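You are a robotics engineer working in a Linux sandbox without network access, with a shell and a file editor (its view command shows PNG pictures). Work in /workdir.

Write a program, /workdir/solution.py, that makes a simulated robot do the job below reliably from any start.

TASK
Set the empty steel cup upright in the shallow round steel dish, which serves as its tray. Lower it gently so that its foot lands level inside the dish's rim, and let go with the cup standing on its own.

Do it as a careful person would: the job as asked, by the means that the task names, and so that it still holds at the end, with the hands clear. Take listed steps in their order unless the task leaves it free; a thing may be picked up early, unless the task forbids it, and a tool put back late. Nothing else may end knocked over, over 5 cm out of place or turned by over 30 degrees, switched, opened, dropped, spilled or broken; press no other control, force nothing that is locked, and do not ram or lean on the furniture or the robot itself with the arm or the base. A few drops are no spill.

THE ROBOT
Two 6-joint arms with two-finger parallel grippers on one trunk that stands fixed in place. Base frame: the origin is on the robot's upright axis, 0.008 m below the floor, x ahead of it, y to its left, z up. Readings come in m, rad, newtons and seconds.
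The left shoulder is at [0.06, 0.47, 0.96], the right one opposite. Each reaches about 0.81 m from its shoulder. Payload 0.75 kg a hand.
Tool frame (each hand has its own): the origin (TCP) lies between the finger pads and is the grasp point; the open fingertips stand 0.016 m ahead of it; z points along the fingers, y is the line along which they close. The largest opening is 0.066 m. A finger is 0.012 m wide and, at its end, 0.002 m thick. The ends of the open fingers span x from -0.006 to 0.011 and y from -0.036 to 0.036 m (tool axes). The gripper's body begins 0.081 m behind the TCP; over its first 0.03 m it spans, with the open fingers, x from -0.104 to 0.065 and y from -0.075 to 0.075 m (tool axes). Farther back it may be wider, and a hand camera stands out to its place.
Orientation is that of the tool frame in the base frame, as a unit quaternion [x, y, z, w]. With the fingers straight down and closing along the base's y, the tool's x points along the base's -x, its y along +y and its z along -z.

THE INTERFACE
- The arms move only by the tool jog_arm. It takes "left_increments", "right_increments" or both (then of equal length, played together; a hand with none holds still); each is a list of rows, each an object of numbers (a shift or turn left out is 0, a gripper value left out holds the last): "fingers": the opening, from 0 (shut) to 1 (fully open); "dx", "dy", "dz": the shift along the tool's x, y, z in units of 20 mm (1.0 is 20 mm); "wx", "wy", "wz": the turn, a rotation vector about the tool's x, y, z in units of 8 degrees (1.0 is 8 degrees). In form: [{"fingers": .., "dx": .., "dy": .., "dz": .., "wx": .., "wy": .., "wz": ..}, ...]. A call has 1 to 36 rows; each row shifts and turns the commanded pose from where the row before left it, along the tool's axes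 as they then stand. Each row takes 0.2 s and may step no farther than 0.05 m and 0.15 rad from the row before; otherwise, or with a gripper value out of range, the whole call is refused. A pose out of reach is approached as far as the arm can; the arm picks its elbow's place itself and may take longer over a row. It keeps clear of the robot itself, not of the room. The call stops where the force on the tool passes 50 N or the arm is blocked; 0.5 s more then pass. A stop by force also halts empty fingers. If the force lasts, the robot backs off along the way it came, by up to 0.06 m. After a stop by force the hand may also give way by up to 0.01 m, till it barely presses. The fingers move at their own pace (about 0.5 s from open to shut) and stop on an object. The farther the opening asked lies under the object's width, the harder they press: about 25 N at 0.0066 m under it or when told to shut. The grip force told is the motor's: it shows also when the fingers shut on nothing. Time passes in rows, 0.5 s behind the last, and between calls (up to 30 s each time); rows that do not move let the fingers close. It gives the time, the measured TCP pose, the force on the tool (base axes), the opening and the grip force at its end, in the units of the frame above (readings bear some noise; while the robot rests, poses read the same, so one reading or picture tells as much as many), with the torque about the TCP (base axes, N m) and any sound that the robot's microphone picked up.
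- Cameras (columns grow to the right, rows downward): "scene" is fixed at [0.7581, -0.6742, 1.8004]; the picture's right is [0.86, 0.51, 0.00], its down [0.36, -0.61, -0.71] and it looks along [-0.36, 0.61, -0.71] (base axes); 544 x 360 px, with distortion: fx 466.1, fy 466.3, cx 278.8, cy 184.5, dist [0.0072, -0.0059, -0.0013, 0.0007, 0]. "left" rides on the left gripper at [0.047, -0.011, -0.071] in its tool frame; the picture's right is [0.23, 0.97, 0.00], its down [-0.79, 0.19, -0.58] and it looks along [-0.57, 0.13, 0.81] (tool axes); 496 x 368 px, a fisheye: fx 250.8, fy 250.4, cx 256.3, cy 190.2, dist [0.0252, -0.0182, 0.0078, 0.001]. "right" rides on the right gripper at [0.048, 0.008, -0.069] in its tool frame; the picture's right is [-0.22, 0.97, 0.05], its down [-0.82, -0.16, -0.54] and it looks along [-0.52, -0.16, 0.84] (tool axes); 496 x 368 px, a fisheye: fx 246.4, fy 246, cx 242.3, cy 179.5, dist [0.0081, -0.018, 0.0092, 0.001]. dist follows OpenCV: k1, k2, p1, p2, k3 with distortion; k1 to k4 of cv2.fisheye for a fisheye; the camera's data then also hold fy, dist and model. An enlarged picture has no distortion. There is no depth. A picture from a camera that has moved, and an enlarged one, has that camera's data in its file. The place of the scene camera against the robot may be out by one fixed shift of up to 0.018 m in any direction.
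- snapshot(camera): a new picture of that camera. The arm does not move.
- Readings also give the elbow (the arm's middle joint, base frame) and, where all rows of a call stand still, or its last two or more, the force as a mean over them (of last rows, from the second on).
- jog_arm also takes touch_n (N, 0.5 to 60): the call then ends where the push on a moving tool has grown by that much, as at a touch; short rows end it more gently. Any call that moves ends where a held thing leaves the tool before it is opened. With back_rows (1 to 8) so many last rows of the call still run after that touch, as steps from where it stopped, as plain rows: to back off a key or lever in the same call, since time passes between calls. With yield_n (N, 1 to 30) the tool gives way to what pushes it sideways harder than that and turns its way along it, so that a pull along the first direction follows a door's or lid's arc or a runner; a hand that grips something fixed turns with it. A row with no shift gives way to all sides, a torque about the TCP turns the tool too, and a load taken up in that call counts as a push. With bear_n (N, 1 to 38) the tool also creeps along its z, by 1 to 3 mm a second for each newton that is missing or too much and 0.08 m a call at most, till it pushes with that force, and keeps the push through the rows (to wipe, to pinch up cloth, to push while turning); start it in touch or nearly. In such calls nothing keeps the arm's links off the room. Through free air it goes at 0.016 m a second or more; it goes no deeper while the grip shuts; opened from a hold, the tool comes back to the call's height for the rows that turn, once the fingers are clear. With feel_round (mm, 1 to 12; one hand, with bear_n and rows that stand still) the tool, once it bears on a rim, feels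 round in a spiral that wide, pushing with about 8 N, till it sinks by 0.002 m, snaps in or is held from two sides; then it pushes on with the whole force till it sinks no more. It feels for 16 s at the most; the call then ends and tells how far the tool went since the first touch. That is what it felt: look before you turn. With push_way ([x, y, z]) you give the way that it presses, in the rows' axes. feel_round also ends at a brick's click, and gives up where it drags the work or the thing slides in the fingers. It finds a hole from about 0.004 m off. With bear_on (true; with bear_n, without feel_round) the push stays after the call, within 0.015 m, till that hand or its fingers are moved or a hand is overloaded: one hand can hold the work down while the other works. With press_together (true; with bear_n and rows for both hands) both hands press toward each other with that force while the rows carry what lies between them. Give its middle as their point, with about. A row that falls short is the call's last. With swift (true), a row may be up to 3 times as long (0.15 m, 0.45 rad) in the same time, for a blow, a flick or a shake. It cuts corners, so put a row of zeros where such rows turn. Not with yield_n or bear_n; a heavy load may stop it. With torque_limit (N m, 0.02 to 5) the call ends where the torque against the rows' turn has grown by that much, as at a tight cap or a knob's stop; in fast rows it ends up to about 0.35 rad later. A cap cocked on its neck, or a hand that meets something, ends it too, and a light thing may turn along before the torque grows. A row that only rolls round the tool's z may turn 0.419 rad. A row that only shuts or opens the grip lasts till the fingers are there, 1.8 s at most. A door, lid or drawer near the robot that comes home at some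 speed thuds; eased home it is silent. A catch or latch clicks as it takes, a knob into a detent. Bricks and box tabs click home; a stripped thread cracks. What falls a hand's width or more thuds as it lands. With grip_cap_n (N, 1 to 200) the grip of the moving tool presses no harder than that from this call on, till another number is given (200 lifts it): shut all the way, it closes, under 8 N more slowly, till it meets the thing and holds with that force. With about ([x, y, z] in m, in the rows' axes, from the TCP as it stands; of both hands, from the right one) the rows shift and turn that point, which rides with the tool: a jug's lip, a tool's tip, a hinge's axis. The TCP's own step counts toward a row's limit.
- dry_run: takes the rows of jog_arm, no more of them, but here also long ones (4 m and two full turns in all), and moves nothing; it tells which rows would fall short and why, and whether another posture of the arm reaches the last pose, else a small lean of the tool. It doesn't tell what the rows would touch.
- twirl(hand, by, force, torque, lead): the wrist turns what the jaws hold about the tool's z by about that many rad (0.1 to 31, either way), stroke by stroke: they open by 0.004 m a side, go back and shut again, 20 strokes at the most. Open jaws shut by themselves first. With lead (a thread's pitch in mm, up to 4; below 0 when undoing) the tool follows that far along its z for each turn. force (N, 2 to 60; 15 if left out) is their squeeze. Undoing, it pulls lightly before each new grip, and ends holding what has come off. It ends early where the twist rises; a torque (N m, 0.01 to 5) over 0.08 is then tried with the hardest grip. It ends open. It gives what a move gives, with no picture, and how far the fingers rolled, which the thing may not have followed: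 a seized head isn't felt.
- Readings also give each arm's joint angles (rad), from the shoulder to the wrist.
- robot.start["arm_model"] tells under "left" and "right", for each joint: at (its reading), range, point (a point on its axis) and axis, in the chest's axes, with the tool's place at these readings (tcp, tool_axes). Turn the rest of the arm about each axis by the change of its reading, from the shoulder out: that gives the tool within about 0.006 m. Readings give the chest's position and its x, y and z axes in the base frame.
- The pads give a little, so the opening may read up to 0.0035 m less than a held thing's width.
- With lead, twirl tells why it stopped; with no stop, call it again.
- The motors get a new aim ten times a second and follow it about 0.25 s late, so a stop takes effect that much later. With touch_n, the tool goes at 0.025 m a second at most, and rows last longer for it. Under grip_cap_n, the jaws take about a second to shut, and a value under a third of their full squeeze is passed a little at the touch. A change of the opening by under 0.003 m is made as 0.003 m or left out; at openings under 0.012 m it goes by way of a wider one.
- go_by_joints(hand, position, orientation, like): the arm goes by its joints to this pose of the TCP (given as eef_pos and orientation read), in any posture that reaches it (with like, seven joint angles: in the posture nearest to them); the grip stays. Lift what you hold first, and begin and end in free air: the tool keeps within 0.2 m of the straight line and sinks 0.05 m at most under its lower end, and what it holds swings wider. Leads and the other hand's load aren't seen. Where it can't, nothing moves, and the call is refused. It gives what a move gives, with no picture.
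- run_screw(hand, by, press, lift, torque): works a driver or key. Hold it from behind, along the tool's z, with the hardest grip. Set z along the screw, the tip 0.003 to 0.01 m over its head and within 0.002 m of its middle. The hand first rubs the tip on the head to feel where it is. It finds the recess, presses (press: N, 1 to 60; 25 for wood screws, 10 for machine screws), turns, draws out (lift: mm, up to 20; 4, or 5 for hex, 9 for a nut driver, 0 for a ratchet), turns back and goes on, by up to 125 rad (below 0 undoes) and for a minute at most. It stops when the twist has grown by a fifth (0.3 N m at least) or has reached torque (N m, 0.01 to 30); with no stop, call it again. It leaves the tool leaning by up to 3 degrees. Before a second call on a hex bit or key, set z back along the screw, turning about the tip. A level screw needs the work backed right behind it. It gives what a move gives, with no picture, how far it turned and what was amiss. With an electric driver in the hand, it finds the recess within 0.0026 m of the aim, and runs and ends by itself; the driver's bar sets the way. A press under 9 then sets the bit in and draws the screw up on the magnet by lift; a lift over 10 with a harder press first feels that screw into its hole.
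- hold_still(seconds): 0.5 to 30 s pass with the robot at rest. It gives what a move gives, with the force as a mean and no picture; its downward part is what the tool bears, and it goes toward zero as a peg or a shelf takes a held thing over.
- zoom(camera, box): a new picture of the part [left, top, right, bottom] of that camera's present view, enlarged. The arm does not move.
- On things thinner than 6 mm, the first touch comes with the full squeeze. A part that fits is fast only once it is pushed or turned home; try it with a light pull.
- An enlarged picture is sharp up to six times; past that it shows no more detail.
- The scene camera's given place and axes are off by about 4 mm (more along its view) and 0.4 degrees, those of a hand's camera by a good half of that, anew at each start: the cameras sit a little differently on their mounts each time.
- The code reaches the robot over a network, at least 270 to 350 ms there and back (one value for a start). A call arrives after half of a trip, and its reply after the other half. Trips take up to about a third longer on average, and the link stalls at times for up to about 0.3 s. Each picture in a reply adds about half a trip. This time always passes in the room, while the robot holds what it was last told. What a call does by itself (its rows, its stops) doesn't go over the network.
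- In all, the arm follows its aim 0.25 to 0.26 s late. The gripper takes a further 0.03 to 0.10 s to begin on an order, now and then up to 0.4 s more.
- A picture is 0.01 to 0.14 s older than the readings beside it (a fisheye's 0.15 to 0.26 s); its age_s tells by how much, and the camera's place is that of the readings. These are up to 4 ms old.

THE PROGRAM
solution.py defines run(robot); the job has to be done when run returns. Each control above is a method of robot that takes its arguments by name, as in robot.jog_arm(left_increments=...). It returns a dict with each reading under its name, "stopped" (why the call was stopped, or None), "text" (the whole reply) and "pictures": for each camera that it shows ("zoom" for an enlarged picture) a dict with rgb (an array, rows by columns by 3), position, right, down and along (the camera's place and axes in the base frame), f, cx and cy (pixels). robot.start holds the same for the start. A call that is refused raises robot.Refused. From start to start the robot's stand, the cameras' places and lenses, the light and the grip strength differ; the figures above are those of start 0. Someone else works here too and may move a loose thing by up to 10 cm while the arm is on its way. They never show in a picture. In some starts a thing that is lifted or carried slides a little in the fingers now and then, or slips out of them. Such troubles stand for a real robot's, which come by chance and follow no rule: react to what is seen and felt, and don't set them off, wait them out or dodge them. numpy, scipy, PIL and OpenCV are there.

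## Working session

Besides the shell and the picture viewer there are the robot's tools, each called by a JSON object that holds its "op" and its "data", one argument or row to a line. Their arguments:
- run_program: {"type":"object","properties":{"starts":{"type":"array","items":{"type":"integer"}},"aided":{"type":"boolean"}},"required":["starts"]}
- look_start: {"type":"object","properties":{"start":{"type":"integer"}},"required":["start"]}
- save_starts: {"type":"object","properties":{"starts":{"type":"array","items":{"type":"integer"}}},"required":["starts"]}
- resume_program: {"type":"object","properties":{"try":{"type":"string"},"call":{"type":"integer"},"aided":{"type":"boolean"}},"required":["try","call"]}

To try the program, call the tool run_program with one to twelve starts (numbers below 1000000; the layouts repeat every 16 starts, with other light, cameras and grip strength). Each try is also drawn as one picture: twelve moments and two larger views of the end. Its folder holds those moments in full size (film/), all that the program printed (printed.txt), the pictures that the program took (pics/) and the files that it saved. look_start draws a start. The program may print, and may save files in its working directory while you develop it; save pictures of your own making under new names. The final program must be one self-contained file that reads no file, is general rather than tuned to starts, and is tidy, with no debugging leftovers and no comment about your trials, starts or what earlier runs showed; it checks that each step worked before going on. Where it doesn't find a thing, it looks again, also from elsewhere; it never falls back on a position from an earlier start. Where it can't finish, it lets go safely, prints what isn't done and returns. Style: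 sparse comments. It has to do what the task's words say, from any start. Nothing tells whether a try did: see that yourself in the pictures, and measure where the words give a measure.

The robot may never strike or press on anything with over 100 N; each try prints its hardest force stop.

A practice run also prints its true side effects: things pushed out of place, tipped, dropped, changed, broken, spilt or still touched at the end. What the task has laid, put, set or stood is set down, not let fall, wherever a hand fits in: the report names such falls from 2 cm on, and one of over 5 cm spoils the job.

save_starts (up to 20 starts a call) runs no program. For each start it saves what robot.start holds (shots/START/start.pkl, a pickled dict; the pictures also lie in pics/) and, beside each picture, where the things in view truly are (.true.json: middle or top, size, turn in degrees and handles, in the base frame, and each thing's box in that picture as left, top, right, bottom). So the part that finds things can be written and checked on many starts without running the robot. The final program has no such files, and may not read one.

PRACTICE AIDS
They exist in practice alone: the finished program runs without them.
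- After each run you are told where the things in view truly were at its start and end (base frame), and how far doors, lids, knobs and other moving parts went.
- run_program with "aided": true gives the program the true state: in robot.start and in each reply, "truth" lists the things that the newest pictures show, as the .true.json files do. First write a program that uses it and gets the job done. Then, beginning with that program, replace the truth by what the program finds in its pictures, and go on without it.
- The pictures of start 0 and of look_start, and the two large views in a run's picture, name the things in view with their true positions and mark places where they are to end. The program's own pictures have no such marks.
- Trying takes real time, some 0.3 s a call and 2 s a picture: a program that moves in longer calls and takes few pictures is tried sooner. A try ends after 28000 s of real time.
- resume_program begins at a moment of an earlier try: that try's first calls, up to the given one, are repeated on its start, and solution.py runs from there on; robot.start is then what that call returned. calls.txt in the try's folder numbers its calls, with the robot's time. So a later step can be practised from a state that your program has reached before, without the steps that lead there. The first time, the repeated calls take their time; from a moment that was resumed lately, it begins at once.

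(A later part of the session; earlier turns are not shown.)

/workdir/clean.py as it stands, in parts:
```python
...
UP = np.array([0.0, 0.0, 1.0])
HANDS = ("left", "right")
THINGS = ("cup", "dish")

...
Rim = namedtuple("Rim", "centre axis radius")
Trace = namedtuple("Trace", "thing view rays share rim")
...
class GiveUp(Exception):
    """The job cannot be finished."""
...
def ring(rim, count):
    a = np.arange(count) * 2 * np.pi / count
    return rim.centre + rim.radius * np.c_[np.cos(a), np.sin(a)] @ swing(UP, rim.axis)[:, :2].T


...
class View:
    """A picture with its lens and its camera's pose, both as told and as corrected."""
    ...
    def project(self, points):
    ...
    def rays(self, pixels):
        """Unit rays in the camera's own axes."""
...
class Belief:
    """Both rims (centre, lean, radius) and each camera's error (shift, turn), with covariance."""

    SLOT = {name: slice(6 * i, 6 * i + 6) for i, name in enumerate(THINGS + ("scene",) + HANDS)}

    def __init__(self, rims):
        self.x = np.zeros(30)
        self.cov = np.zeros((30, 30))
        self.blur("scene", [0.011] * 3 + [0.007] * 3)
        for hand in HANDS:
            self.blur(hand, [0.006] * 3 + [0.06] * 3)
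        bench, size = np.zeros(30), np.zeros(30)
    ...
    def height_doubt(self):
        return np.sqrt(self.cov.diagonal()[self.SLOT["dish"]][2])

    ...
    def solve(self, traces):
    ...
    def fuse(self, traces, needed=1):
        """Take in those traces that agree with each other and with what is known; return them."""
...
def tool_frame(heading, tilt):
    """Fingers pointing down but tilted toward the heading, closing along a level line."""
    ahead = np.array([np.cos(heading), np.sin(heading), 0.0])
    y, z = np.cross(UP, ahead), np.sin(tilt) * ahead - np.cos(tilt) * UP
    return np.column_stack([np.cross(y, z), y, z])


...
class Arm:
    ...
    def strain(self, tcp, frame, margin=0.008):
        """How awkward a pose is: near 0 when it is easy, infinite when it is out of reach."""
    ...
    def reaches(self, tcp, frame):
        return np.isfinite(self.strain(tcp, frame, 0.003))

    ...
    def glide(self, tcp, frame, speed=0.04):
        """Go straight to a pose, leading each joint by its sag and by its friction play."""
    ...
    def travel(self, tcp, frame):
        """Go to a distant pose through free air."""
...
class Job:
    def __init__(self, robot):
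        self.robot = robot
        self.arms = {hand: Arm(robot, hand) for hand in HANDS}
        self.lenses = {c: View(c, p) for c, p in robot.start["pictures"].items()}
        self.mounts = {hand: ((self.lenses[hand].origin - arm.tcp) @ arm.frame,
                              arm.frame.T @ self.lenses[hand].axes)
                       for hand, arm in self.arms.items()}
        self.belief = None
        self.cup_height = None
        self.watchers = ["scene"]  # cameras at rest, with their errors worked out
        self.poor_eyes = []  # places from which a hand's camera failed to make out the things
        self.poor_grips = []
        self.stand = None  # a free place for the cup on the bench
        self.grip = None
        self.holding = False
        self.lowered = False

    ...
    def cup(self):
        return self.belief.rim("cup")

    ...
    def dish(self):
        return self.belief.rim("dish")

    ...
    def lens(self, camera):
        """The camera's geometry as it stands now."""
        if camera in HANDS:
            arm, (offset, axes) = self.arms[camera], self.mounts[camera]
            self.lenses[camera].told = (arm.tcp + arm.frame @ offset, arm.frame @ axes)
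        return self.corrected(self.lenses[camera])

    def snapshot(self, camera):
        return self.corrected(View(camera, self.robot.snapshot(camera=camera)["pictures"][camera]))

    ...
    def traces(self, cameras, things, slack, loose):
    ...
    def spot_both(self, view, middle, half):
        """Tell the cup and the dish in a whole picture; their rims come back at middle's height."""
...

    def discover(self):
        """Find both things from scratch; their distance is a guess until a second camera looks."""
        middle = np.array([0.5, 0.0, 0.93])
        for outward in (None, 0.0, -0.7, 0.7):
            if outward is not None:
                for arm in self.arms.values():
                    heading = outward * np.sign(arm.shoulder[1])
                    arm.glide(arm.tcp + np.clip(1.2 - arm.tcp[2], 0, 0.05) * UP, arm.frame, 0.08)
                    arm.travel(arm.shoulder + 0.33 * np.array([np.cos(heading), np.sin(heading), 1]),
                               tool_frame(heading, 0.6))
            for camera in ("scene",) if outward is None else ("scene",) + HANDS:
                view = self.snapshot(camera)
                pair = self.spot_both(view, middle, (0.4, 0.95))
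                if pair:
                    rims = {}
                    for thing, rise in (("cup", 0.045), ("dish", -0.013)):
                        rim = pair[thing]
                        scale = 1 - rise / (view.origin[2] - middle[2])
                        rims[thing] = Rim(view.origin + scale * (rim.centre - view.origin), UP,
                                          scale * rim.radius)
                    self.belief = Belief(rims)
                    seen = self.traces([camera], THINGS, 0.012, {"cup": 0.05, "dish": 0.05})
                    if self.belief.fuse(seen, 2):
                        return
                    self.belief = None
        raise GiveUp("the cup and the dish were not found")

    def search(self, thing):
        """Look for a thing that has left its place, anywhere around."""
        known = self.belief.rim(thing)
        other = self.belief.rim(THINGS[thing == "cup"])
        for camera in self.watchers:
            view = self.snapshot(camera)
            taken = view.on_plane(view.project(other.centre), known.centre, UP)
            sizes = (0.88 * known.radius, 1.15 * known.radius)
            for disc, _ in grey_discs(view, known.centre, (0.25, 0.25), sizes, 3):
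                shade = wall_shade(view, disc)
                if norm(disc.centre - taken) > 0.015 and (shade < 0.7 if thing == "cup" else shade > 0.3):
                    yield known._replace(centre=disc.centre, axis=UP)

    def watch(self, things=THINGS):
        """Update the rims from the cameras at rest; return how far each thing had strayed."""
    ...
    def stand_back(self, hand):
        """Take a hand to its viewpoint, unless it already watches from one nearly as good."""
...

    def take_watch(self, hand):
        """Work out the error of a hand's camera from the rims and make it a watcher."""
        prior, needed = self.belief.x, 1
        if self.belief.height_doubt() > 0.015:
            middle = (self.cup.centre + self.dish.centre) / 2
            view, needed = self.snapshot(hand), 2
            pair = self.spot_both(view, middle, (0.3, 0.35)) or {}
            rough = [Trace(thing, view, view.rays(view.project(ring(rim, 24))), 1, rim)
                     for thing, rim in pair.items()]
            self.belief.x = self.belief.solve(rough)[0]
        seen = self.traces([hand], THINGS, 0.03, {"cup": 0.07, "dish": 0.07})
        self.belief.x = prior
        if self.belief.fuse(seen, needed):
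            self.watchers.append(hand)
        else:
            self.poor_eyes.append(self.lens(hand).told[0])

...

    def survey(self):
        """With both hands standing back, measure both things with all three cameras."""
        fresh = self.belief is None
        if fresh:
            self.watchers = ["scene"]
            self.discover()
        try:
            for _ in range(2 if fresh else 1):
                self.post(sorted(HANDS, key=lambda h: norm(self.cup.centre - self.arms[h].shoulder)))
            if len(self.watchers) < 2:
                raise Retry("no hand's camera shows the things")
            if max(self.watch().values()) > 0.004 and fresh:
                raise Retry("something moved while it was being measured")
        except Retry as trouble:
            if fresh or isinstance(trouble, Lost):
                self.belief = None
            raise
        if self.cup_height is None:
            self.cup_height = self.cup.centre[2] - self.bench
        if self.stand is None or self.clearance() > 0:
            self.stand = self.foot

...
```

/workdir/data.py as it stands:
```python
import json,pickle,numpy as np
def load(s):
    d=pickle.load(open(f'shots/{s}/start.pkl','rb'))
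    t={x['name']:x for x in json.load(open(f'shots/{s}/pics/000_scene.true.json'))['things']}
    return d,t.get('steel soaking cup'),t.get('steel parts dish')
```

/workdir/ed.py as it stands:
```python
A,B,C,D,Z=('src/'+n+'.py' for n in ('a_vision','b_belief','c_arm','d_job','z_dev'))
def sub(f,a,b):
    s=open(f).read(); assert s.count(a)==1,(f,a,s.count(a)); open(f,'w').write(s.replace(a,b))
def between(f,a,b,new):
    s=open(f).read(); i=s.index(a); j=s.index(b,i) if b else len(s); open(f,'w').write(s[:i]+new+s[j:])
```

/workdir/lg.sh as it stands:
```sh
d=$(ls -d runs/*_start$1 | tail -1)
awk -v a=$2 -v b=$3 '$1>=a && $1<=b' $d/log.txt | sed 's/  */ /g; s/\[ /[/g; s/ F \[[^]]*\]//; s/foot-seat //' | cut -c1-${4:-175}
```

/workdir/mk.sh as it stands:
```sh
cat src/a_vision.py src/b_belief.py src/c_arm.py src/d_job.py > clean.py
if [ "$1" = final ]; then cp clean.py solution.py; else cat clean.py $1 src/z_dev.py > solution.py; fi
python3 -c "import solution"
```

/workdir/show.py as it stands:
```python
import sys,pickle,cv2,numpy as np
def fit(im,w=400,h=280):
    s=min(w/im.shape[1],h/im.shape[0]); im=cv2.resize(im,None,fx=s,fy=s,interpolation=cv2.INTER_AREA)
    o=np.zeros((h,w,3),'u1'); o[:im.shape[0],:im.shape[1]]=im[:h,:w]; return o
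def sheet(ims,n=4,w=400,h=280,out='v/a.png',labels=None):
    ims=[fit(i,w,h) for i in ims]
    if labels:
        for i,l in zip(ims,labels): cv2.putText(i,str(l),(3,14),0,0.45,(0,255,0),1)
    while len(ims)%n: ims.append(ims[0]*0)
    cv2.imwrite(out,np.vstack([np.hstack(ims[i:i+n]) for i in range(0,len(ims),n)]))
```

```bash
cd /workdir && python3 -c "
from show import *; import glob
f=[x for x in sorted(glob.glob('runs/021_start8/pics/*.png')) if ('left' in x or 'right' in x)][:8]
sheet([cv2.imread(x) for x in f],4,330,245,labels=[x[-13:] for x in f])"; sh lg.sh 18 0 56 190 | grep -vE "move|^ [0-9]+ [0-9.]+ >" | sed -E 's/lean \[[^]]*\]//; s/true \[[^]]*\] tilt [^ ]*//'
```

```text
 30 33.5 regained sc:1.00/0.2 [-39.6 -260. -17.3]  |  err [-36.8 -93. -9.4] DISH [0.374, 0.088, 0.964]
 33 33.5 regained sd:0.93/0.6 [-11.9 -192.4 -17. ]  |  err [-9.1 -25.4 -9.1]
 33 33.5 watch sd:0.93/0.6 [-11.9 -192.4 -17. ]  |  err [-9.1 -25.4 -9.1]
 36 33.5 take right rc:1.00/0.3 rd:0.96/0.5 shift [-0.8 -4.2 0.8] turn [-0.3 1.3 -2.2]
 38 33.5 take left lc:0.53/0.3 ld:1.00/0.6 shift [1.9 0.6 4.1] turn [1.4 -2.3 -0.1]
 44 43.2 watch sc:1.00/0.2 sd:0.95/0.6 rc:1.00/0.3 rd:0.88/0.6 [-3.6 -168.1 -3.7]  |  err [-0.6 -1.1 0.3]
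 46 43.2 take left lc:1.00/0.3 ld:1.00/0.5 shift [0.9 -1.8 3.1] turn [0.9 -2. 0.6]
 52 43.2 watch sc:1.00/0.2 sd:0.94/0.6 rc:1.00/0.3 rd:0.89/0.6 lc:1.00/0.3 ld:0.96/0.6 [-3.5 -167.8 -3.8]  |  err [-0.4 -0.9 0.2]
 52 43.2 surveyed ['scene', 'right', 'left'] cup [371.9 -80.8 1027.1] R,Rd,H [36.8 45.5 75.9] [([0.371, -0.079], [0.956, 1.03], [0.075, 0.073, 0.074])]
 52 43.2 plan (('right', 1), array([40., 0.])) 0.58
```

View /workdir/v/a.png

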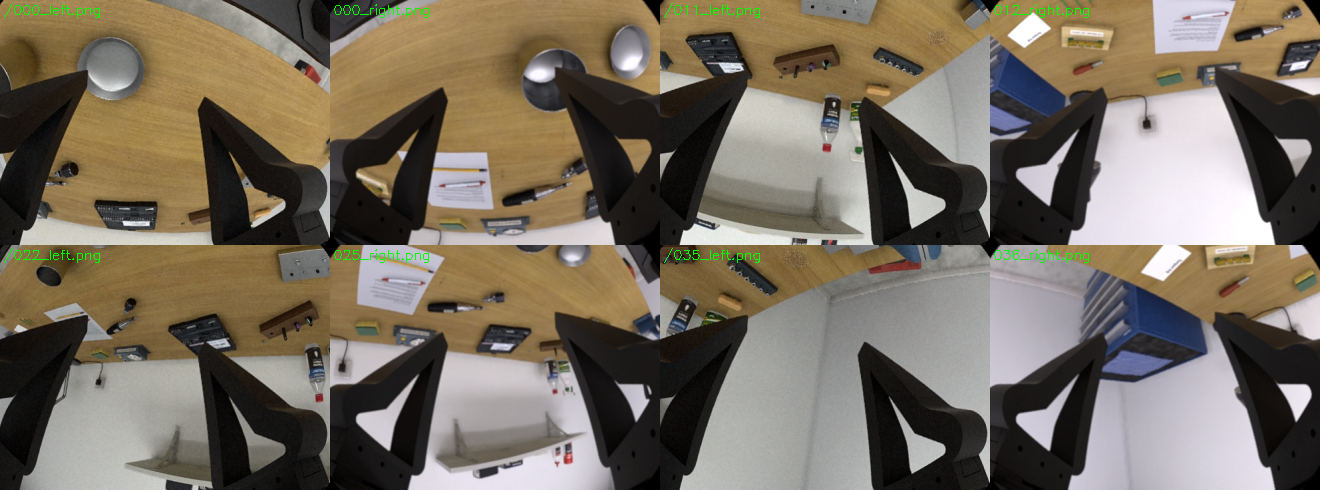

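```bash
cd /workdir && python3 - <<'E'
from ed import *
between(D,'    def discover(self):','    def search(self','''    def first_sight(self, camera):
        """Start a belief from one camera; distances are a guess until a second one looks."""
        middle = np.array([0.5, 0.0, self.arms["left"].shoulder[2] - 0.03])
        view = self.snapshot(camera)
        pair = self.spot_both(view, middle, (0.4, 0.95))
        if not pair:
            return False
        for thing, rise in (("cup", 0.045), ("dish", -0.013)):
            rim, scale = pair[thing], 1 - rise / (view.origin[2] - middle[2])
            pair[thing] = Rim(view.origin + scale * (rim.centre - view.origin), UP, scale * rim.radius)
        self.belief, self.watchers = Belief(pair), [camera]
        if not self.belief.fuse(self.traces([camera], THINGS, 0.012, {"cup": 0.06, "dish": 0.06}), 2):
            self.belief, self.watchers = None, []
        return self.belief is not None

    def discover(self):
        """Find both things from scratch, if need be with the arms aside and by their cameras."""
        if self.first_sight("scene"):
            return
        for inward, out, tilt in ((0.8, 0.2, 0.3), (0.0, 0.2, 0.3), (0.9, 0.35, 0.35), (0.4, 0.3, 0.5)):
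            for arm in self.arms.values():
                heading = -inward * np.sign(arm.shoulder[1])
                tcp = arm.shoulder + [out * np.cos(heading), out * np.sin(heading), 0.24]
                if arm.reaches(arm.tcp + 0.04 * UP, arm.frame) and arm.tcp[2] < tcp[2] - 0.04:
                    arm.glide(arm.tcp + 0.04 * UP, arm.frame, 0.08)
                arm.travel(tcp, tool_frame(heading, tilt))
            if any(self.first_sight(camera) for camera in CAMERAS):
                return
        raise GiveUp("the cup and the dish were not found")

''')
between(D,'    def take_watch(self','    def survey','''    def take_watch(self, camera):
        """Work out a camera's error from the rims and make it a watcher."""
        prior, needed = self.belief.x, 1
        if self.belief.height_doubt() > 0.015:
            view, needed = self.snapshot(camera), 2
            pair = self.spot_both(view, (self.cup.centre + self.dish.centre) / 2, (0.3, 0.35)) or {}
            rough = [Trace(thing, view, view.rays(view.project(ring(rim, 24))), 1, rim)
                     for thing, rim in pair.items()]
            self.belief.x = self.belief.solve(rough)[0]
        seen = self.traces([camera], THINGS, 0.03, {"cup": 0.07, "dish": 0.07})
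        self.belief.x = prior
        if self.belief.fuse(seen, needed):
            self.watchers.append(camera)
        else:
            self.poor_eyes.append(self.lens(camera).told[0])

    def post(self, hands):
        """Set these hands to watch, along with the scene camera."""
        for hand in hands:
            self.stand_back(hand)
        idle = [camera for camera in (*hands, "scene") if camera not in self.watchers]
        if idle and self.watchers:
            with suppress(Lost):
                self.watch()
        for camera in idle:
            self.take_watch(camera)

''')
sub(D,'''            self.watchers = ["scene"]
            self.discover()''','''            self.discover()''')
sub(D,'self.watchers = ["scene"]  #','self.watchers = []  #')
sub(A,'THINGS = ("cup", "dish")','CAMERAS = ("scene",) + HANDS\nTHINGS = ("cup", "dish")')
sub(B,'THINGS + ("scene",) + HANDS','THINGS + CAMERAS')
E
cat > x_blind.py <<'E'

_init=View.__init__
def _i(v,c,p):
    _init(v,c,p)
    if c=='scene': v.rgb=v.rgb*0+np.float32([150,110,60])
View.__init__=_i
E
sh mk.sh x_blind.py; python3 - <<'E'
from clean import *
from data import load
class R:
    def __init__(s,st): s.start=st
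a=Job(R(load(0)[0])).arms['right']
for inward, out, tilt in ((0.8, 0.2, 0.3), (0.0, 0.2, 0.3), (0.9, 0.35, 0.35), (0.4, 0.3, 0.5)):
    print(a.strain(a.shoulder+[out*np.cos(inward),out*np.sin(inward),.24],tool_frame(inward,tilt)))
E
```

```text
2.3170182867341146e-33
0.0
2.3560945595033425e-33
9.035032095664302e-33
```

{"op": "run_program", "data": {
  "starts": [24,37],
  "aided": true
}}

```text
start 24: the program ran to its end; ended at 125 s after 93 calls; force stops 0; side effects: none; picture: runs/022_start24/film.png
truly, at the start (base frame, m): steel soaking cup middle [0.348, -0.113, 0.966], turned -73.0 degrees; steel parts dish middle [0.336, 0.049, 0.936], turned -108.0 degrees; router bit holder middle [0.601, -0.025, 0.943], turned -52.0 degrees; knurled collet nut middle [0.613, -0.04, 0.943], turned to 0.0 degrees (shut 0.0, open 180.0); round-over router bit middle [0.616, -0.043, 0.943], turned -52.0 degrees; yellow pencil middle [0.57, -0.342, 0.93], turned 12.0 degrees; screwdriver chuck middle [0.678, -0.068, 0.945], turned to -0.0 degrees (shut 0.0, open 360.0)
truly, at the end (base frame, m): steel soaking cup middle [0.338, 0.049, 0.97], turned -68.0 degrees; steel parts dish middle [0.336, 0.049, 0.936], turned -108.0 degrees
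truly, parts that move: knurled collet nut turns from 0 (shut) to 180 (open) degrees: 0 at the start, 0 to 0 on the way, 0 at the end; screwdriver chuck turns from 0 (shut) to 360 (open) degrees: -0 at the start, -0 to -0 on the way, -0 at the end; bench vise jaw slides from 0 (shut) to 82 (open) mm: 0 at the start, 0 to 0 on the way, 0 at the end; bench vise screw bar turns from 0 (shut) to -200 (open) degrees: -0 at the start, -0 to -0 on the way, -0 at the end; torque setting sleeve turns from 0 (shut) to 1800 (open) degrees: 0 at the start, 0 to 0 on the way, 0 at the end; right bench drawer slides from 0 (shut) to 390 (open) mm: 0 at the start, 0 to 0 on the way, 0 at the end; pen button slides from 0 (shut) to 5 (open) mm: -0 at the start, -0 to -0 on the way, -0 at the end
The cup stands on its own in the dish.

start 37: the program ran to its end; ended at 84 s after 74 calls; force stops 0; side effects: none; picture: runs/022_start37/film.png
truly, at the start (base frame, m): steel soaking cup middle [0.485, -0.02, 1.008], turned -76.0 degrees; steel parts dish middle [0.511, 0.152, 0.979], turned -88.0 degrees
truly, at the end (base frame, m): steel soaking cup middle [0.512, 0.153, 1.012], turned -39.0 degrees; steel parts dish middle [0.511, 0.151, 0.979], turned -88.0 degrees
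truly, parts that move: small bearing ring turns from 0 (shut) to 360 (open) degrees: 0 at the start, 0 to 0 on the way, 0 at the end; screwdriver chuck turns from 0 (shut) to 360 (open) degrees: -0 at the start, -0 to -0 on the way, -0 at the end; pen button slides from 0 (shut) to 5 (open) mm: -0 at the start, -0 to -0 on the way, -0 at the end; torque setting sleeve turns from 0 (shut) to 1800 (open) degrees: 0 at the start, 0 to 0 on the way, 0 at the end; knurled collet nut turns from 0 (shut) to 180 (open) degrees: 0 at the start, 0 to 0 on the way, 0 at the end; right bench drawer slides from 0 (shut) to 408 (open) mm: 35.4 at the start, 35.4 to 35.4 on the way, 35.4 at the end
The cup stands on its own in the dish.
```

```bash
cd /workdir && python3 summ.py | cut -c1-260
```

```text
022_start24 ['93', '121.8'] ['right 1 [22.5  0. ]'] err 3.4 lift [' tilt 1/0'] land ['[ 2 0 34] tilt 0/0'] end [ 2 0 34] tilt 0/0 dishmoves 0 rej 0
022_start37 ['74', '80.9'] ['left -1 [42.5  0. ]'] err 3.0 lift [' tilt 1/0'] land ['[ 1 2 33] tilt 0/0'] end [ 1 2 33] tilt 0/0 dishmoves 1 rej 0
```

```bash
cd /workdir && sh mk.sh
```

```text
(no output)
```

{"op": "run_program", "data": {
  "starts": [20,26,28,32,34,38,41,48,49,53,54,70],
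  "aided": true
}}

```text
start 20: the program ran to its end; ended at 238 s after 243 calls; force stops 0; side effects: screw dish was pushed out of place; picture: runs/023_start20/film.png
truly, at the start (base frame, m): steel soaking cup middle [0.449, 0.437, 0.996], turned -93.0 degrees; steel parts dish middle [0.418, 0.609, 0.968], turned -100.0 degrees; yellow pencil middle [0.68, 0.218, 0.963], turned 10.0 degrees; log card middle [0.645, -0.278, 0.959], turned -81.0 degrees; size fifteen star bit middle [0.731, 0.481, 0.963], turned 94.0 degrees
truly, at the end (base frame, m): steel soaking cup middle [0.363, 0.687, 1.0], turned -45.0 degrees; steel parts dish middle [0.366, 0.685, 0.968], turned -89.0 degrees; short ground wire middle [0.618, -0.061, 0.961], turned -179.0 degrees; medium ground wire middle [0.611, -0.092, 0.961], turned -175.0 degrees; long ground wire middle [0.604, -0.125, 0.961], turned -172.0 degrees; right bench drawer middle [0.543, 0.163, 0.786], slid to 0.0667 (shut 0.0, open 0.403)
truly, parts that move: right bench drawer slides from 0 (shut) to 403 (open) mm: 66.7 at the start, 66.7 to 66.7 on the way, 66.7 at the end; knurled collet nut turns from 0 (shut) to 180 (open) degrees: 0 at the start, 0 to 0 on the way, 0 at the end; screwdriver chuck turns from 0 (shut) to 360 (open) degrees: -0 at the start, -0 to -0 on the way, -0 at the end; torque setting sleeve turns from 0 (shut) to 1800 (open) degrees: 0 at the start, 0 to 0 on the way, 0 at the end; left bench drawer slides from 0 (shut) to 403 (open) mm: 40.4 at the start, 40.4 to 40.4 on the way, 40.4 at the end
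Looking again: the cup did not come to rest in the dish.
The cup stands on its own in the dish.

start 26: the program ran to its end; ended at 79 s after 78 calls; force stops 0; side effects: none; picture: runs/023_start26/film.png
truly, at the start (base frame, m): steel soaking cup middle [0.384, -0.154, 0.896], turned -100.0 degrees; steel parts dish middle [0.405, -0.016, 0.868], turned -90.0 degrees; yellow pencil middle [0.584, -0.393, 0.863], turned 21.0 degrees; router bit holder middle [0.633, -0.104, 0.877], turned -33.0 degrees; red click pen middle [0.645, -0.392, 0.867], turned 164.0 degrees; knurled collet nut middle [0.648, -0.114, 0.874], turned to 0.0 degrees (shut 0.0, open 180.0); round-over router bit middle [0.652, -0.116, 0.874], turned -33.0 degrees
truly, at the end (base frame, m): steel soaking cup middle [0.406, -0.016, 0.9], turned -100.0 degrees; steel parts dish middle [0.405, -0.016, 0.868], turned -90.0 degrees
truly, parts that move: knurled collet nut turns from 0 (shut) to 180 (open) degrees: 0 at the start, 0 to 0 on the way, 0 at the end; screwdriver chuck turns from 0 (shut) to 360 (open) degrees: 0 at the start, 0 to 0 on the way, 0 at the end; torque setting sleeve turns from 0 (shut) to 1800 (open) degrees: 0 at the start, 0 to 0 on the way, 0 at the end; right bench drawer slides from 0 (shut) to 365 (open) mm: 25.3 at the start, 25.3 to 25.3 on the way, 25.3 at the end; pen button slides from 0 (shut) to 5 (open) mm: -0 at the start, -0 to -0 on the way, -0 at the end; left bench drawer slides from 0 (shut) to 365 (open) mm: 0 at the start, 0 to 0 on the way, 0 at the end
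The cup stands on its own in the dish.

start 28: the program ran to its end; ended at 101 s after 89 calls; force stops 0; side effects: none; picture: runs/023_start28/film.png
truly, at the start (base frame, m): steel soaking cup middle [0.352, -0.166, 0.895], turned -78.0 degrees; steel parts dish middle [0.353, -0.009, 0.869], turned -105.0 degrees; router bit holder middle [0.597, -0.012, 0.878], turned -16.0 degrees; knurled collet nut middle [0.614, -0.017, 0.875], turned to 0.0 degrees (shut 0.0, open 180.0); round-over router bit middle [0.618, -0.018, 0.875], turned -16.0 degrees; small bearing ring middle [0.642, -0.025, 0.871], turned to 0.2 degrees (shut 0.0, open 360.0); screwdriver chuck middle [0.679, -0.116, 0.878], turned to -0.0 degrees (shut 0.0, open 360.0); yellow pencil middle [0.578, -0.371, 0.864], turned 22.0 degrees; torque setting sleeve middle [0.693, -0.159, 0.878], turned to 0.0 degrees (shut 0.0, open 1800.0); bit extension middle [0.759, 0.113, 0.879], turned 9.0 degrees
truly, at the end (base frame, m): steel soaking cup middle [0.353, -0.008, 0.898], turned -67.0 degrees; steel parts dish middle [0.354, -0.008, 0.869], turned -105.0 degrees
truly, parts that move: knurled collet nut turns from 0 (shut) to 180 (open) degrees: 0 at the start, 0 to 0 on the way, 0 at the end; small bearing ring turns from 0 (shut) to 360 (open) degrees: 0.2 at the start, 0.2 to 0.2 on the way, 0.2 at the end; screwdriver chuck turns from 0 (shut) to 360 (open) degrees: -0 at the start, -0 to -0 on the way, -0 at the end; torque setting sleeve turns from 0 (shut) to 1800 (open) degrees: 0 at the start, 0 to 0 on the way, 0 at the end; right bench drawer slides from 0 (shut) to 364 (open) mm: 0 at the start, 0 to 0 on the way, 0 at the end; pen button slides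 from 0 (shut) to 5 (open) mm: -0 at the start, -0 to -0 on the way, -0 at the end; left bench drawer slides from 0 (shut) to 364 (open) mm: 0 at the start, 0 to 0 on the way, 0 at the end
The cup stands on its own in the dish.

start 32: the program ran to its end; ended at 111 s after 109 calls; force stops 0; side effects: none; picture: runs/023_start32/film.png
truly, at the start (base frame, m): steel soaking cup middle [0.494, -0.147, 0.98], turned -108.0 degrees; steel parts dish middle [0.511, 0.028, 0.949], turned -83.0 degrees
truly, at the end (base frame, m): steel soaking cup middle [0.51, 0.029, 0.984], turned -107.0 degrees; steel parts dish middle [0.511, 0.028, 0.949], turned -83.0 degrees
truly, parts that move: screwdriver chuck turns from 0 (shut) to 360 (open) degrees: 0 at the start, 0 to 0 on the way, 0 at the end; torque setting sleeve turns from 0 (shut) to 1800 (open) degrees: 0 at the start, 0 to 0 on the way, 0 at the end; right bench drawer slides from 0 (shut) to 393 (open) mm: 0 at the start, 0 to 0 on the way, 0 at the end; knurled collet nut turns from 0 (shut) to 180 (open) degrees: 0 at the start, 0 to 0 on the way, 0 at the end; pen button slides from 0 (shut) to 5 (open) mm: -0 at the start, -0 to -0 on the way, -0 at the end; scale pointer slides from -1 (shut) to 23 (open) mm: 0 at the start, 0 to 0 on the way, 0 at the end; left bench drawer slides from 0 (shut) to 393 (open) mm: 52.1 at the start, 52.1 to 52.1 on the way, 52.1 at the end
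Looking again: the cup was moved.
The cup stands on its own in the dish.

start 34: the program ran to its end; ended at 91 s after 88 calls; force stops 0; side effects: none; picture: runs/023_start34/film.png
truly, at the start (base frame, m): steel soaking cup middle [0.371, -0.079, 0.993], turned -87.0 degrees; steel parts dish middle [0.374, 0.088, 0.964], turned -108.0 degrees; router bit holder middle [0.672, 0.109, 0.973], turned -30.0 degrees; yellow pencil middle [0.623, -0.295, 0.96], turned 10.0 degrees; knurled collet nut middle [0.689, 0.099, 0.973], turned to 0.0 degrees (shut 0.0, open 180.0); round-over router bit middle [0.693, 0.097, 0.973], turned -30.0 degrees
truly, at the end (base frame, m): steel soaking cup middle [0.374, 0.088, 0.997], turned -72.0 degrees; steel parts dish middle [0.374, 0.088, 0.964], turned -108.0 degrees
truly, parts that move: knurled collet nut turns from 0 (shut) to 180 (open) degrees: 0 at the start, 0 to 0 on the way, 0 at the end; screwdriver chuck turns from 0 (shut) to 360 (open) degrees: -0 at the start, -0 to -0 on the way, -0 at the end; torque setting sleeve turns from 0 (shut) to 1800 (open) degrees: 0 at the start, 0 to 0 on the way, 0 at the end; small bearing ring turns from 0 (shut) to 360 (open) degrees: 0 at the start, 0 to 0 on the way, 0 at the end; right bench drawer slides from 0 (shut) to 400 (open) mm: 0 at the start, 0 to 0 on the way, 0 at the end; left bench drawer slides from 0 (shut) to 400 (open) mm: 0 at the start, 0 to 0 on the way, 0 at the end
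The cup stands on its own in the dish.

start 38: the program ran to its end; ended at 188 s after 178 calls; force stops 0; side effects: none; picture: runs/023_start38/film.png
truly, at the start (base frame, m): steel soaking cup middle [0.551, -0.133, 1.01], turned -111.0 degrees; steel parts dish middle [0.572, 0.047, 0.98], turned -78.0 degrees; long ground wire middle [0.633, -0.712, 0.973], turned -179.0 degrees; medium ground wire middle [0.645, -0.681, 0.973], turned 177.0 degrees; short ground wire middle [0.656, -0.65, 0.973], turned 174.0 degrees
truly, at the end (base frame, m): steel soaking cup middle [0.572, 0.046, 1.015], turned -82.0 degrees; steel parts dish middle [0.572, 0.046, 0.98], turned -78.0 degrees
truly, parts that move: screwdriver chuck turns from 0 (shut) to 360 (open) degrees: -0 at the start, -0 to -0 on the way, -0 at the end; torque setting sleeve turns from 0 (shut) to 1800 (open) degrees: 0 at the start, 0 to 0 on the way, 0 at the end; knurled collet nut turns from 0 (shut) to 180 (open) degrees: 0 at the start, 0 to 0 on the way, 0 at the end; pen button slides from 0 (shut) to 5 (open) mm: -0 at the start, -0 to -0 on the way, -0 at the end; right bench drawer slides from 0 (shut) to 410 (open) mm: 0 at the start, 0 to 0 on the way, 0 at the end
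Looking again: the cup was moved.
The cup stands on its own in the dish.

start 41: the program ran to its end; ended at 92 s after 86 calls; force stops 0; side effects: none; picture: runs/023_start41/film.png
truly, at the start (base frame, m): steel soaking cup middle [0.508, -0.204, 0.999], turned -101.0 degrees; steel parts dish middle [0.522, -0.023, 0.97], turned -109.0 degrees; bench vise screw bar middle [0.38, 0.748, 1.01], turned to -0.0 degrees (shut 0.0, open -200.0); bench vise jaw middle [0.474, 0.741, 1.027], slid to 0.0 (shut 0.0, open 0.086)
truly, at the end (base frame, m): steel soaking cup middle [0.523, -0.022, 1.003], turned -88.0 degrees; steel parts dish middle [0.522, -0.023, 0.97], turned -109.0 degrees
truly, parts that move: bench vise screw bar turns from 0 (shut) to -200 (open) degrees: -0 at the start, -0 to -0 on the way, -0 at the end; bench vise jaw slides from 0 (shut) to 86 (open) mm: 0 at the start, 0 to 0 on the way, 0 at the end; screwdriver chuck turns from 0 (shut) to 360 (open) degrees: -0 at the start, -0 to -0 on the way, -0 at the end; torque setting sleeve turns from 0 (shut) to 1800 (open) degrees: 0 at the start, 0 to 0 on the way, 0 at the end; right bench drawer slides from 0 (shut) to 408 (open) mm: 0 at the start, 0 to 0 on the way, 0 at the end; knurled collet nut turns from 0 (shut) to 180 (open) degrees: 0 at the start, 0 to 0 on the way, 0 at the end; pen button slides from 0 (shut) to 5 (open) mm: -0 at the start, -0 to -0 on the way, -0 at the end; left bench drawer slides from 0 (shut) to 408 (open) mm: 42.8 at the start, 42.8 to 42.8 on the way, 42.8 at the end
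The cup stands on its own in the dish.

start 48: the program ran to its end; ended at 83 s after 75 calls; force stops 0; side effects: none; picture: runs/023_start48/film.png
truly, at the start (base frame, m): steel soaking cup middle [0.494, -0.147, 0.98], turned -108.0 degrees; steel parts dish middle [0.511, 0.028, 0.949], turned -83.0 degrees
truly, at the end (base frame, m): steel soaking cup middle [0.511, 0.026, 0.984], turned -105.0 degrees; steel parts dish middle [0.511, 0.028, 0.949], turned -83.0 degrees
truly, parts that move: screwdriver chuck turns from 0 (shut) to 360 (open) degrees: 0 at the start, 0 to 0 on the way, 0 at the end; torque setting sleeve turns from 0 (shut) to 1800 (open) degrees: 0 at the start, 0 to 0 on the way, 0 at the end; right bench drawer slides from 0 (shut) to 393 (open) mm: 0 at the start, 0 to 0 on the way, 0 at the end; knurled collet nut turns from 0 (shut) to 180 (open) degrees: 0 at the start, 0 to 0 on the way, 0 at the end; pen button slides from 0 (shut) to 5 (open) mm: -0 at the start, -0 to -0 on the way, -0 at the end; left bench drawer slides from 0 (shut) to 393 (open) mm: 52.1 at the start, 52.1 to 52.1 on the way, 52.1 at the end
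The cup stands on its own in the dish.

start 49: the program ran to its end; ended at 83 s after 78 calls; force stops 0; side effects: none; picture: runs/023_start49/film.png
truly, at the start (base frame, m): steel soaking cup middle [0.49, -0.116, 0.966], turned -75.0 degrees; steel parts dish middle [0.478, 0.04, 0.937], turned -104.0 degrees
truly, at the end (base frame, m): steel soaking cup middle [0.479, 0.038, 0.97], turned -65.0 degrees; steel parts dish middle [0.478, 0.04, 0.937], turned -104.0 degrees
truly, parts that move: pen button slides from 0 (shut) to 5 (open) mm: -0 at the start, -0 to -0 on the way, -0 at the end; screwdriver chuck turns from 0 (shut) to 360 (open) degrees: -0 at the start, -0 to -0 on the way, -0 at the end; torque setting sleeve turns from 0 (shut) to 1800 (open) degrees: 0 at the start, 0 to 0 on the way, 0 at the end; right bench drawer slides from 0 (shut) to 392 (open) mm: 0 at the start, 0 to 0 on the way, 0 at the end; left bench drawer slides from 0 (shut) to 392 (open) mm: 0 at the start, 0 to 0 on the way, 0 at the end
The cup stands on its own in the dish.

start 53: the program ran to its end; ended at 95 s after 87 calls; force stops 0; side effects: none; picture: runs/023_start53/film.png
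truly, at the start (base frame, m): steel soaking cup middle [0.485, -0.02, 1.008], turned -76.0 degrees; steel parts dish middle [0.511, 0.152, 0.979], turned -88.0 degrees
truly, at the end (base frame, m): steel soaking cup middle [0.511, 0.15, 1.012], turned -59.0 degrees; steel parts dish middle [0.512, 0.151, 0.979], turned -88.0 degrees; small bearing ring middle [0.786, 0.065, 0.987], turned to 0.0 degrees (shut 0.0, open 360.0)
truly, parts that move: knurled collet nut turns from 0 (shut) to 180 (open) degrees: 0 at the start, 0 to 0 on the way, 0 at the end; screwdriver chuck turns from 0 (shut) to 360 (open) degrees: -0 at the start, -0 to -0 on the way, -0 at the end; torque setting sleeve turns from 0 (shut) to 1800 (open) degrees: 0 at the start, 0 to 0 on the way, 0 at the end; right bench drawer slides from 0 (shut) to 408 (open) mm: 35.4 at the start, 35.4 to 35.4 on the way, 35.4 at the end; small bearing ring turns from 0 (shut) to 360 (open) degrees: 0 at the start, 0 to 0 on the way, 0 at the end
The cup stands on its own in the dish.

start 54: the program ran to its end; ended at 143 s after 137 calls; force stops 0; side effects: none; picture: runs/023_start54/film.png
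truly, at the start (base frame, m): steel soaking cup middle [0.551, -0.133, 1.01], turned -111.0 degrees; steel parts dish middle [0.572, 0.047, 0.98], turned -78.0 degrees; long ground wire middle [0.633, -0.712, 0.973], turned -179.0 degrees; medium ground wire middle [0.645, -0.681, 0.973], turned 177.0 degrees
truly, at the end (base frame, m): steel soaking cup middle [0.572, 0.047, 1.015], turned -85.0 degrees; steel parts dish middle [0.572, 0.046, 0.98], turned -78.0 degrees
truly, parts that move: torque setting sleeve turns from 0 (shut) to 1800 (open) degrees: 0 at the start, 0 to 0 on the way, 0 at the end; pen button slides from 0 (shut) to 5 (open) mm: -0 at the start, -0 to -0 on the way, -0 at the end; screwdriver chuck turns from 0 (shut) to 360 (open) degrees: -0 at the start, -0 to -0 on the way, -0 at the end; right bench drawer slides from 0 (shut) to 410 (open) mm: 0 at the start, 0 to 0 on the way, 0 at the end
The cup stands on its own in the dish.

start 70: the program ran to its end; ended at 155 s after 138 calls; force stops 0; side effects: none; picture: runs/023_start70/film.png
truly, at the start (base frame, m): steel soaking cup middle [0.551, -0.133, 1.01], turned -111.0 degrees; steel parts dish middle [0.572, 0.047, 0.98], turned -78.0 degrees; long ground wire middle [0.633, -0.712, 0.973], turned -179.0 degrees; medium ground wire middle [0.645, -0.681, 0.973], turned 177.0 degrees
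truly, at the end (base frame, m): steel soaking cup middle [0.57, 0.046, 1.015], turned -81.0 degrees; steel parts dish middle [0.572, 0.047, 0.98], turned -78.0 degrees
truly, parts that move: screwdriver chuck turns from 0 (shut) to 360 (open) degrees: -0 at the start, -0 to -0 on the way, -0 at the end; torque setting sleeve turns from 0 (shut) to 1800 (open) degrees: 0 at the start, 0 to 0 on the way, 0 at the end; knurled collet nut turns from 0 (shut) to 180 (open) degrees: 0 at the start, 0 to 0 on the way, 0 at the end; pen button slides from 0 (shut) to 5 (open) mm: -0 at the start, -0 to -0 on the way, -0 at the end; right bench drawer slides from 0 (shut) to 410 (open) mm: 0 at the start, 0 to 0 on the way, 0 at the end
The cup stands on its own in the dish.
```

```bash
cd /workdir && python3 summ.py | sed "s/ tilt //g; s/'//g" | cut -c5-230
```

```text
start20 [243, 234.3] [left -1 [10. 15.], left -1 [10. 15.]] err 13.3 lift [1/0, 3/0] land [[ 69 -228 29]0/0, [-2 3 33]2/1] end [-3 2 32]0/0 dishmoves 28 rej 0
start26 [78, 75.8] [right 1 [10.  0.]] err 2.4 lift [1/0] land [[ 0 -1 32]0/0] end [ 1 0 32]0/0 dishmoves 0 rej 0
start28 [89, 96.5] [right 1 [10. 35.]] err 2.4 lift [3/0] land [[-1 0 29]0/0] end [-1 0 29]0/0 dishmoves 1 rej 0
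start32 [109, 107.2] [right 1 [45.  0.]] err 1.4 lift [6/0] land [[-1 0 35]0/0] end [-1 1 35]0/0 dishmoves 0 rej 0
  31 > regain cup
  36 !! pick_up Retry the cup was moved
start34 [88, 87.4] [left -1 [37.5  0. ]] err 1.3 lift [2/0] land [[ 0 0 33]0/0] end [ 0 0 33]0/0 dishmoves 0 rej 0
start38 [178, 183.9] [right -1 [35. 15.], left -1 [50.  0.]] err 2.3 lift [2/0, 2/0] land [[-81 -82 31]1/0, [ 0 0 35]1/0] end [ 0 0 35]0/0 dishmoves 1 rej 0
  33 > regain cup
  35 !! pick_up Retry the cup was moved
start41 [86, 88.0] [right 1 [40.  0.]] err 1.8 lift [1/0] land [[ 1 1 34]0/0] end [ 1 1 33]0/0 dishmoves 0 rej 0
start48 [75, 79.5] [right 1 [ 45. -15.]] err 1.2 lift [2/0] land [[ 0 -1 36]0/0] end [ 0 -2 35]0/0 dishmoves 0 rej 0
start49 [78, 79.1] [right 1 [37.5  0. ]] err 1.8 lift [1/0] land [[ 1 -2 34]0/0] end [ 1 -2 33]0/0 dishmoves 0 rej 0
start53 [87, 91.3] [left -1 [40. 15.]] err 1.2 lift [1/0] land [[ 0 -2 33]0/0] end [-1 -1 33]0/0 dishmoves 1 rej 0
start54 [137, 138.8] [right -1 [35. 15.], left -1 [47.5  0. ]] err 2.8 lift [2/0, 2/0] land [[-79 -78 31]0/0, [ 0 1 35]0/0] end [ 0 1 35]0/0 dishmoves 1 rej 0
start70 [138, 150.8] [right -1 [37.5 15. ], left -1 [47.5  0. ]] err 2.1 lift [1/0, 1/0] land [[-79 -80 31]0/0, [-2 -1 35]0/0] end [-2 -1 35]0/0 dishmoves 0 rej 0
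```

```bash
cd /workdir && sh lg.sh 20 8 76 165 | sed -E 's/^ *([0-9]+) [0-9.]+/\1/; s/ spare [0-9]+//' | grep -v -E "^(2[4-9]|3[0-5]) move" | head -48
```

```text
8 move r [271. 115. 1141.] miss [1.7 -1.7 -10.5] [-1.3 0.6 -0.2] w 66.0
10 watch sc:0.93/0.2 sd:0.93/0.6 [32.1 -180.6 -5.1] lean [0. 0.] | true [31 -172 28] tilt 0/0 err [1.1 -8.6 2. ] DISH [0.418, 0.609, 0.968]
13 take left lc:0.47/0.4 ld:0.94/0.4 shift [-1.9 -3.3 -1.2] turn [-3.2 -4. 1.9]
15 take right rc:1.00/0.4 rd:0.92/0.5 shift [-2. -5.5 2.8] turn [0.5 2. -0.1]
17 move l [226. 441. 1228.] miss [1.4 -1.5 -5.7] [0.7 1.6 0.2] w 66.0
21 watch sc:0.93/0.2 sd:0.93/0.5 rc:1.00/0.4 rd:0.92/0.5 [31.3 -174. -3.6] lean [0. 0.] | true [31 -172 28] tilt 0/0 err [0.3 -2. 1.9]
23 take left lc:0.86/0.2 ld:0.92/0.4 shift [1.6 2.6 -1.2] turn [-2.2 -4.3 2.9]
29 watch sc:0.93/0.2 sd:0.93/0.5 rc:1.00/0.4 rd:0.92/0.4 lc:0.86/0.3 ld:0.92/0.5 [31.4 -173.8 -3.5] lean [0. 0.] | true [31 -172 28] tilt 0/0 err [0.4 -1.8 2. 
29 surveyed ['scene', 'right', 'left'] cup [450.9 441.9 1029.6] R,Rd,H [37.3 46.2 77.3] [([0.449, 0.437], [0.959, 1.033], [0.075, 0.073, 0.074])]
29 plan (('left', -1), array([10., 15.])) 0.24
29 > pick_up
34 watch sc:0.93/0.2 sd:0.88/0.5 rc:0.98/0.5 rd:0.91/0.4 [31.4 -173.7 -4. ] lean [0. 0.] | true [31 -172 28] tilt 0/0 err [0.4 -1.7 1.7]
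35 sight lc:0.66/0.2 ld:1.00/0.4 shift [3.3 6.1 -5.2] turn [0.1 -3.7 2.9]
36 move l [441. 471. 1070.] miss [-0.9 1. 2.3] [-0.2 -0.5 -0. ] w 66.0
38 watch sc:0.80/0.2 rc:0.96/0.4 [31.1 -173. -4.4] lean [0. 0.] | true [31 -172 28] tilt 0/0 err [0.1 -1. 1.3]
39 sight lc:0.60/0.2 ld:0.79/0.5 shift [3.3 5.6 -4.8] turn [0.1 -3.7 3.1]
40 fingers 30.0
41 move l [443. 470. 1032.] miss [0.7 -0.1 -2.7] [-0.2 0.6 -0. ] w 30.0
42 move l [441. 470. 1030.] miss [-0.9 -0.4 3.6] [0.1 -0.5 -0.1] w 30.0
44 watch sc:0.78/0.3 rc:0.78/0.4 [31.1 -173. -4.4] lean [0. 0.1] | true [31 -172 28] tilt 0/0 err [0.1 -1. 1.3]
45 move l [443. 471. 1023.] miss [0.6 0.5 -3.1] [-0.1 0.6 0.3] w 30.0
46 fingers 2.2
46 grip left -1 [10. 15.] w,depth [3.9 27.2]
46 > lift
47 move l [443. 471. 1055.] miss [-0. 0.5 3.1] [0.3 -0.7 0.2] w 2.2
51 watch sc:0.74/0.4 sd:0.67/1.0 rd:0.90/0.5 [37.4 -170.8 31. ] lean [-0.1 -0.4] | true [36 -169 62] tilt 1/0 err [1.3 -2.1 2.7]
51 > carry
52 move l [425. 526. 1051.] miss [-0.5 -1.2 1.4] [0. 0. -0.3] w 2.2
56 watch sc:0.68/0.3 sd:0.72/0.7 rd:0.68/0.7 [25.7 -114.4 30.2] lean [-0.2 -0.4] | true [22 -111 58] tilt 1/0 err [3.6 -3.6 5.9]
57 move l [407. 582. 1047.] miss [-0.7 1.8 0. ] [-0. -0. 0.] w 2.2
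59 watch sc:0.78/0.3 sd:0.38/0.7 rd:0.43/0.4 [11.6 -55.5 28.2] lean [0.6 0. ] | true [8 -50 54] tilt 0/0 err [4.1 -5.5 7.9]
60 move l [392. 633. 1040.] miss [1.8 -1.2 -4.3] [-0.3 0.5 -0.2] w 2.2
62 watch sc:0.78/0.2 sd:0.67/0.9 rd:0.61/0.4 [1.5 -1.3 23. ] lean [0.5 -0.1] | true [-4 6 47] tilt 0/0 err [5.8 -7.4 9.8]
62 > lower
63 move l [389. 634. 1031.] miss [-1.8 0.3 3.8] [0.2 -0.4 0.2] w 2.2
65 watch sc:0.79/0.2 sd:0.65/1.1 rd:0.64/0.6 [1.3 -1.6 14.6] lean [-0.4 -0.2] | true [-4 5 39] tilt 1/0 err [5. -6.7 9.3] DISH [0.415, 0.612, 0.968]
66 move l [390. 636. 1025.] miss [1.5 0.1 2.4] [0.1 -0.4 -0.1] w 2.0
68 watch sc:0.72/0.3 sd:0.66/0.8 rd:0.63/0.8 [3.9 -2.8 8.2] lean [-0.4 -0.1] | true [-1 3 33] tilt 1/0 err [4.6 -5.9 8.9] DISH [0.413, 0.614, 0.968]
69 move l [389. 637. 1025.] miss [2.2 -1. 1. ] [0.2 -0.4 0.4] w 2.0
71 watch sc:0.74/0.3 sd:0.66/0.7 rd:0.64/0.7 [3.9 -2.7 8. ] lean [-0.7 0. ] | true [-1 3 33] tilt 1/0 err [4.5 -5.7 8.7] DISH [0.413, 0.616, 0.968]
72 move l [388. 638. 1025.] miss [1.6 -0.4 1.2] [-0.2 -0.6 -0.2] w 2.2
74 watch sc:0.71/0.2 sd:0.66/0.8 rd:0.64/0.7 [4. -3.1 8.4] lean [-0.7 0.2] | true [-2 3 33] tilt 1/0 err [5.5 -6. 9.2] DISH [0.412, 0.618, 0.968]
75 move l [385. 640. 1025.] miss [-0.4 -0.1 0.8] [0.1 0. 0. ] w 2.2
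```

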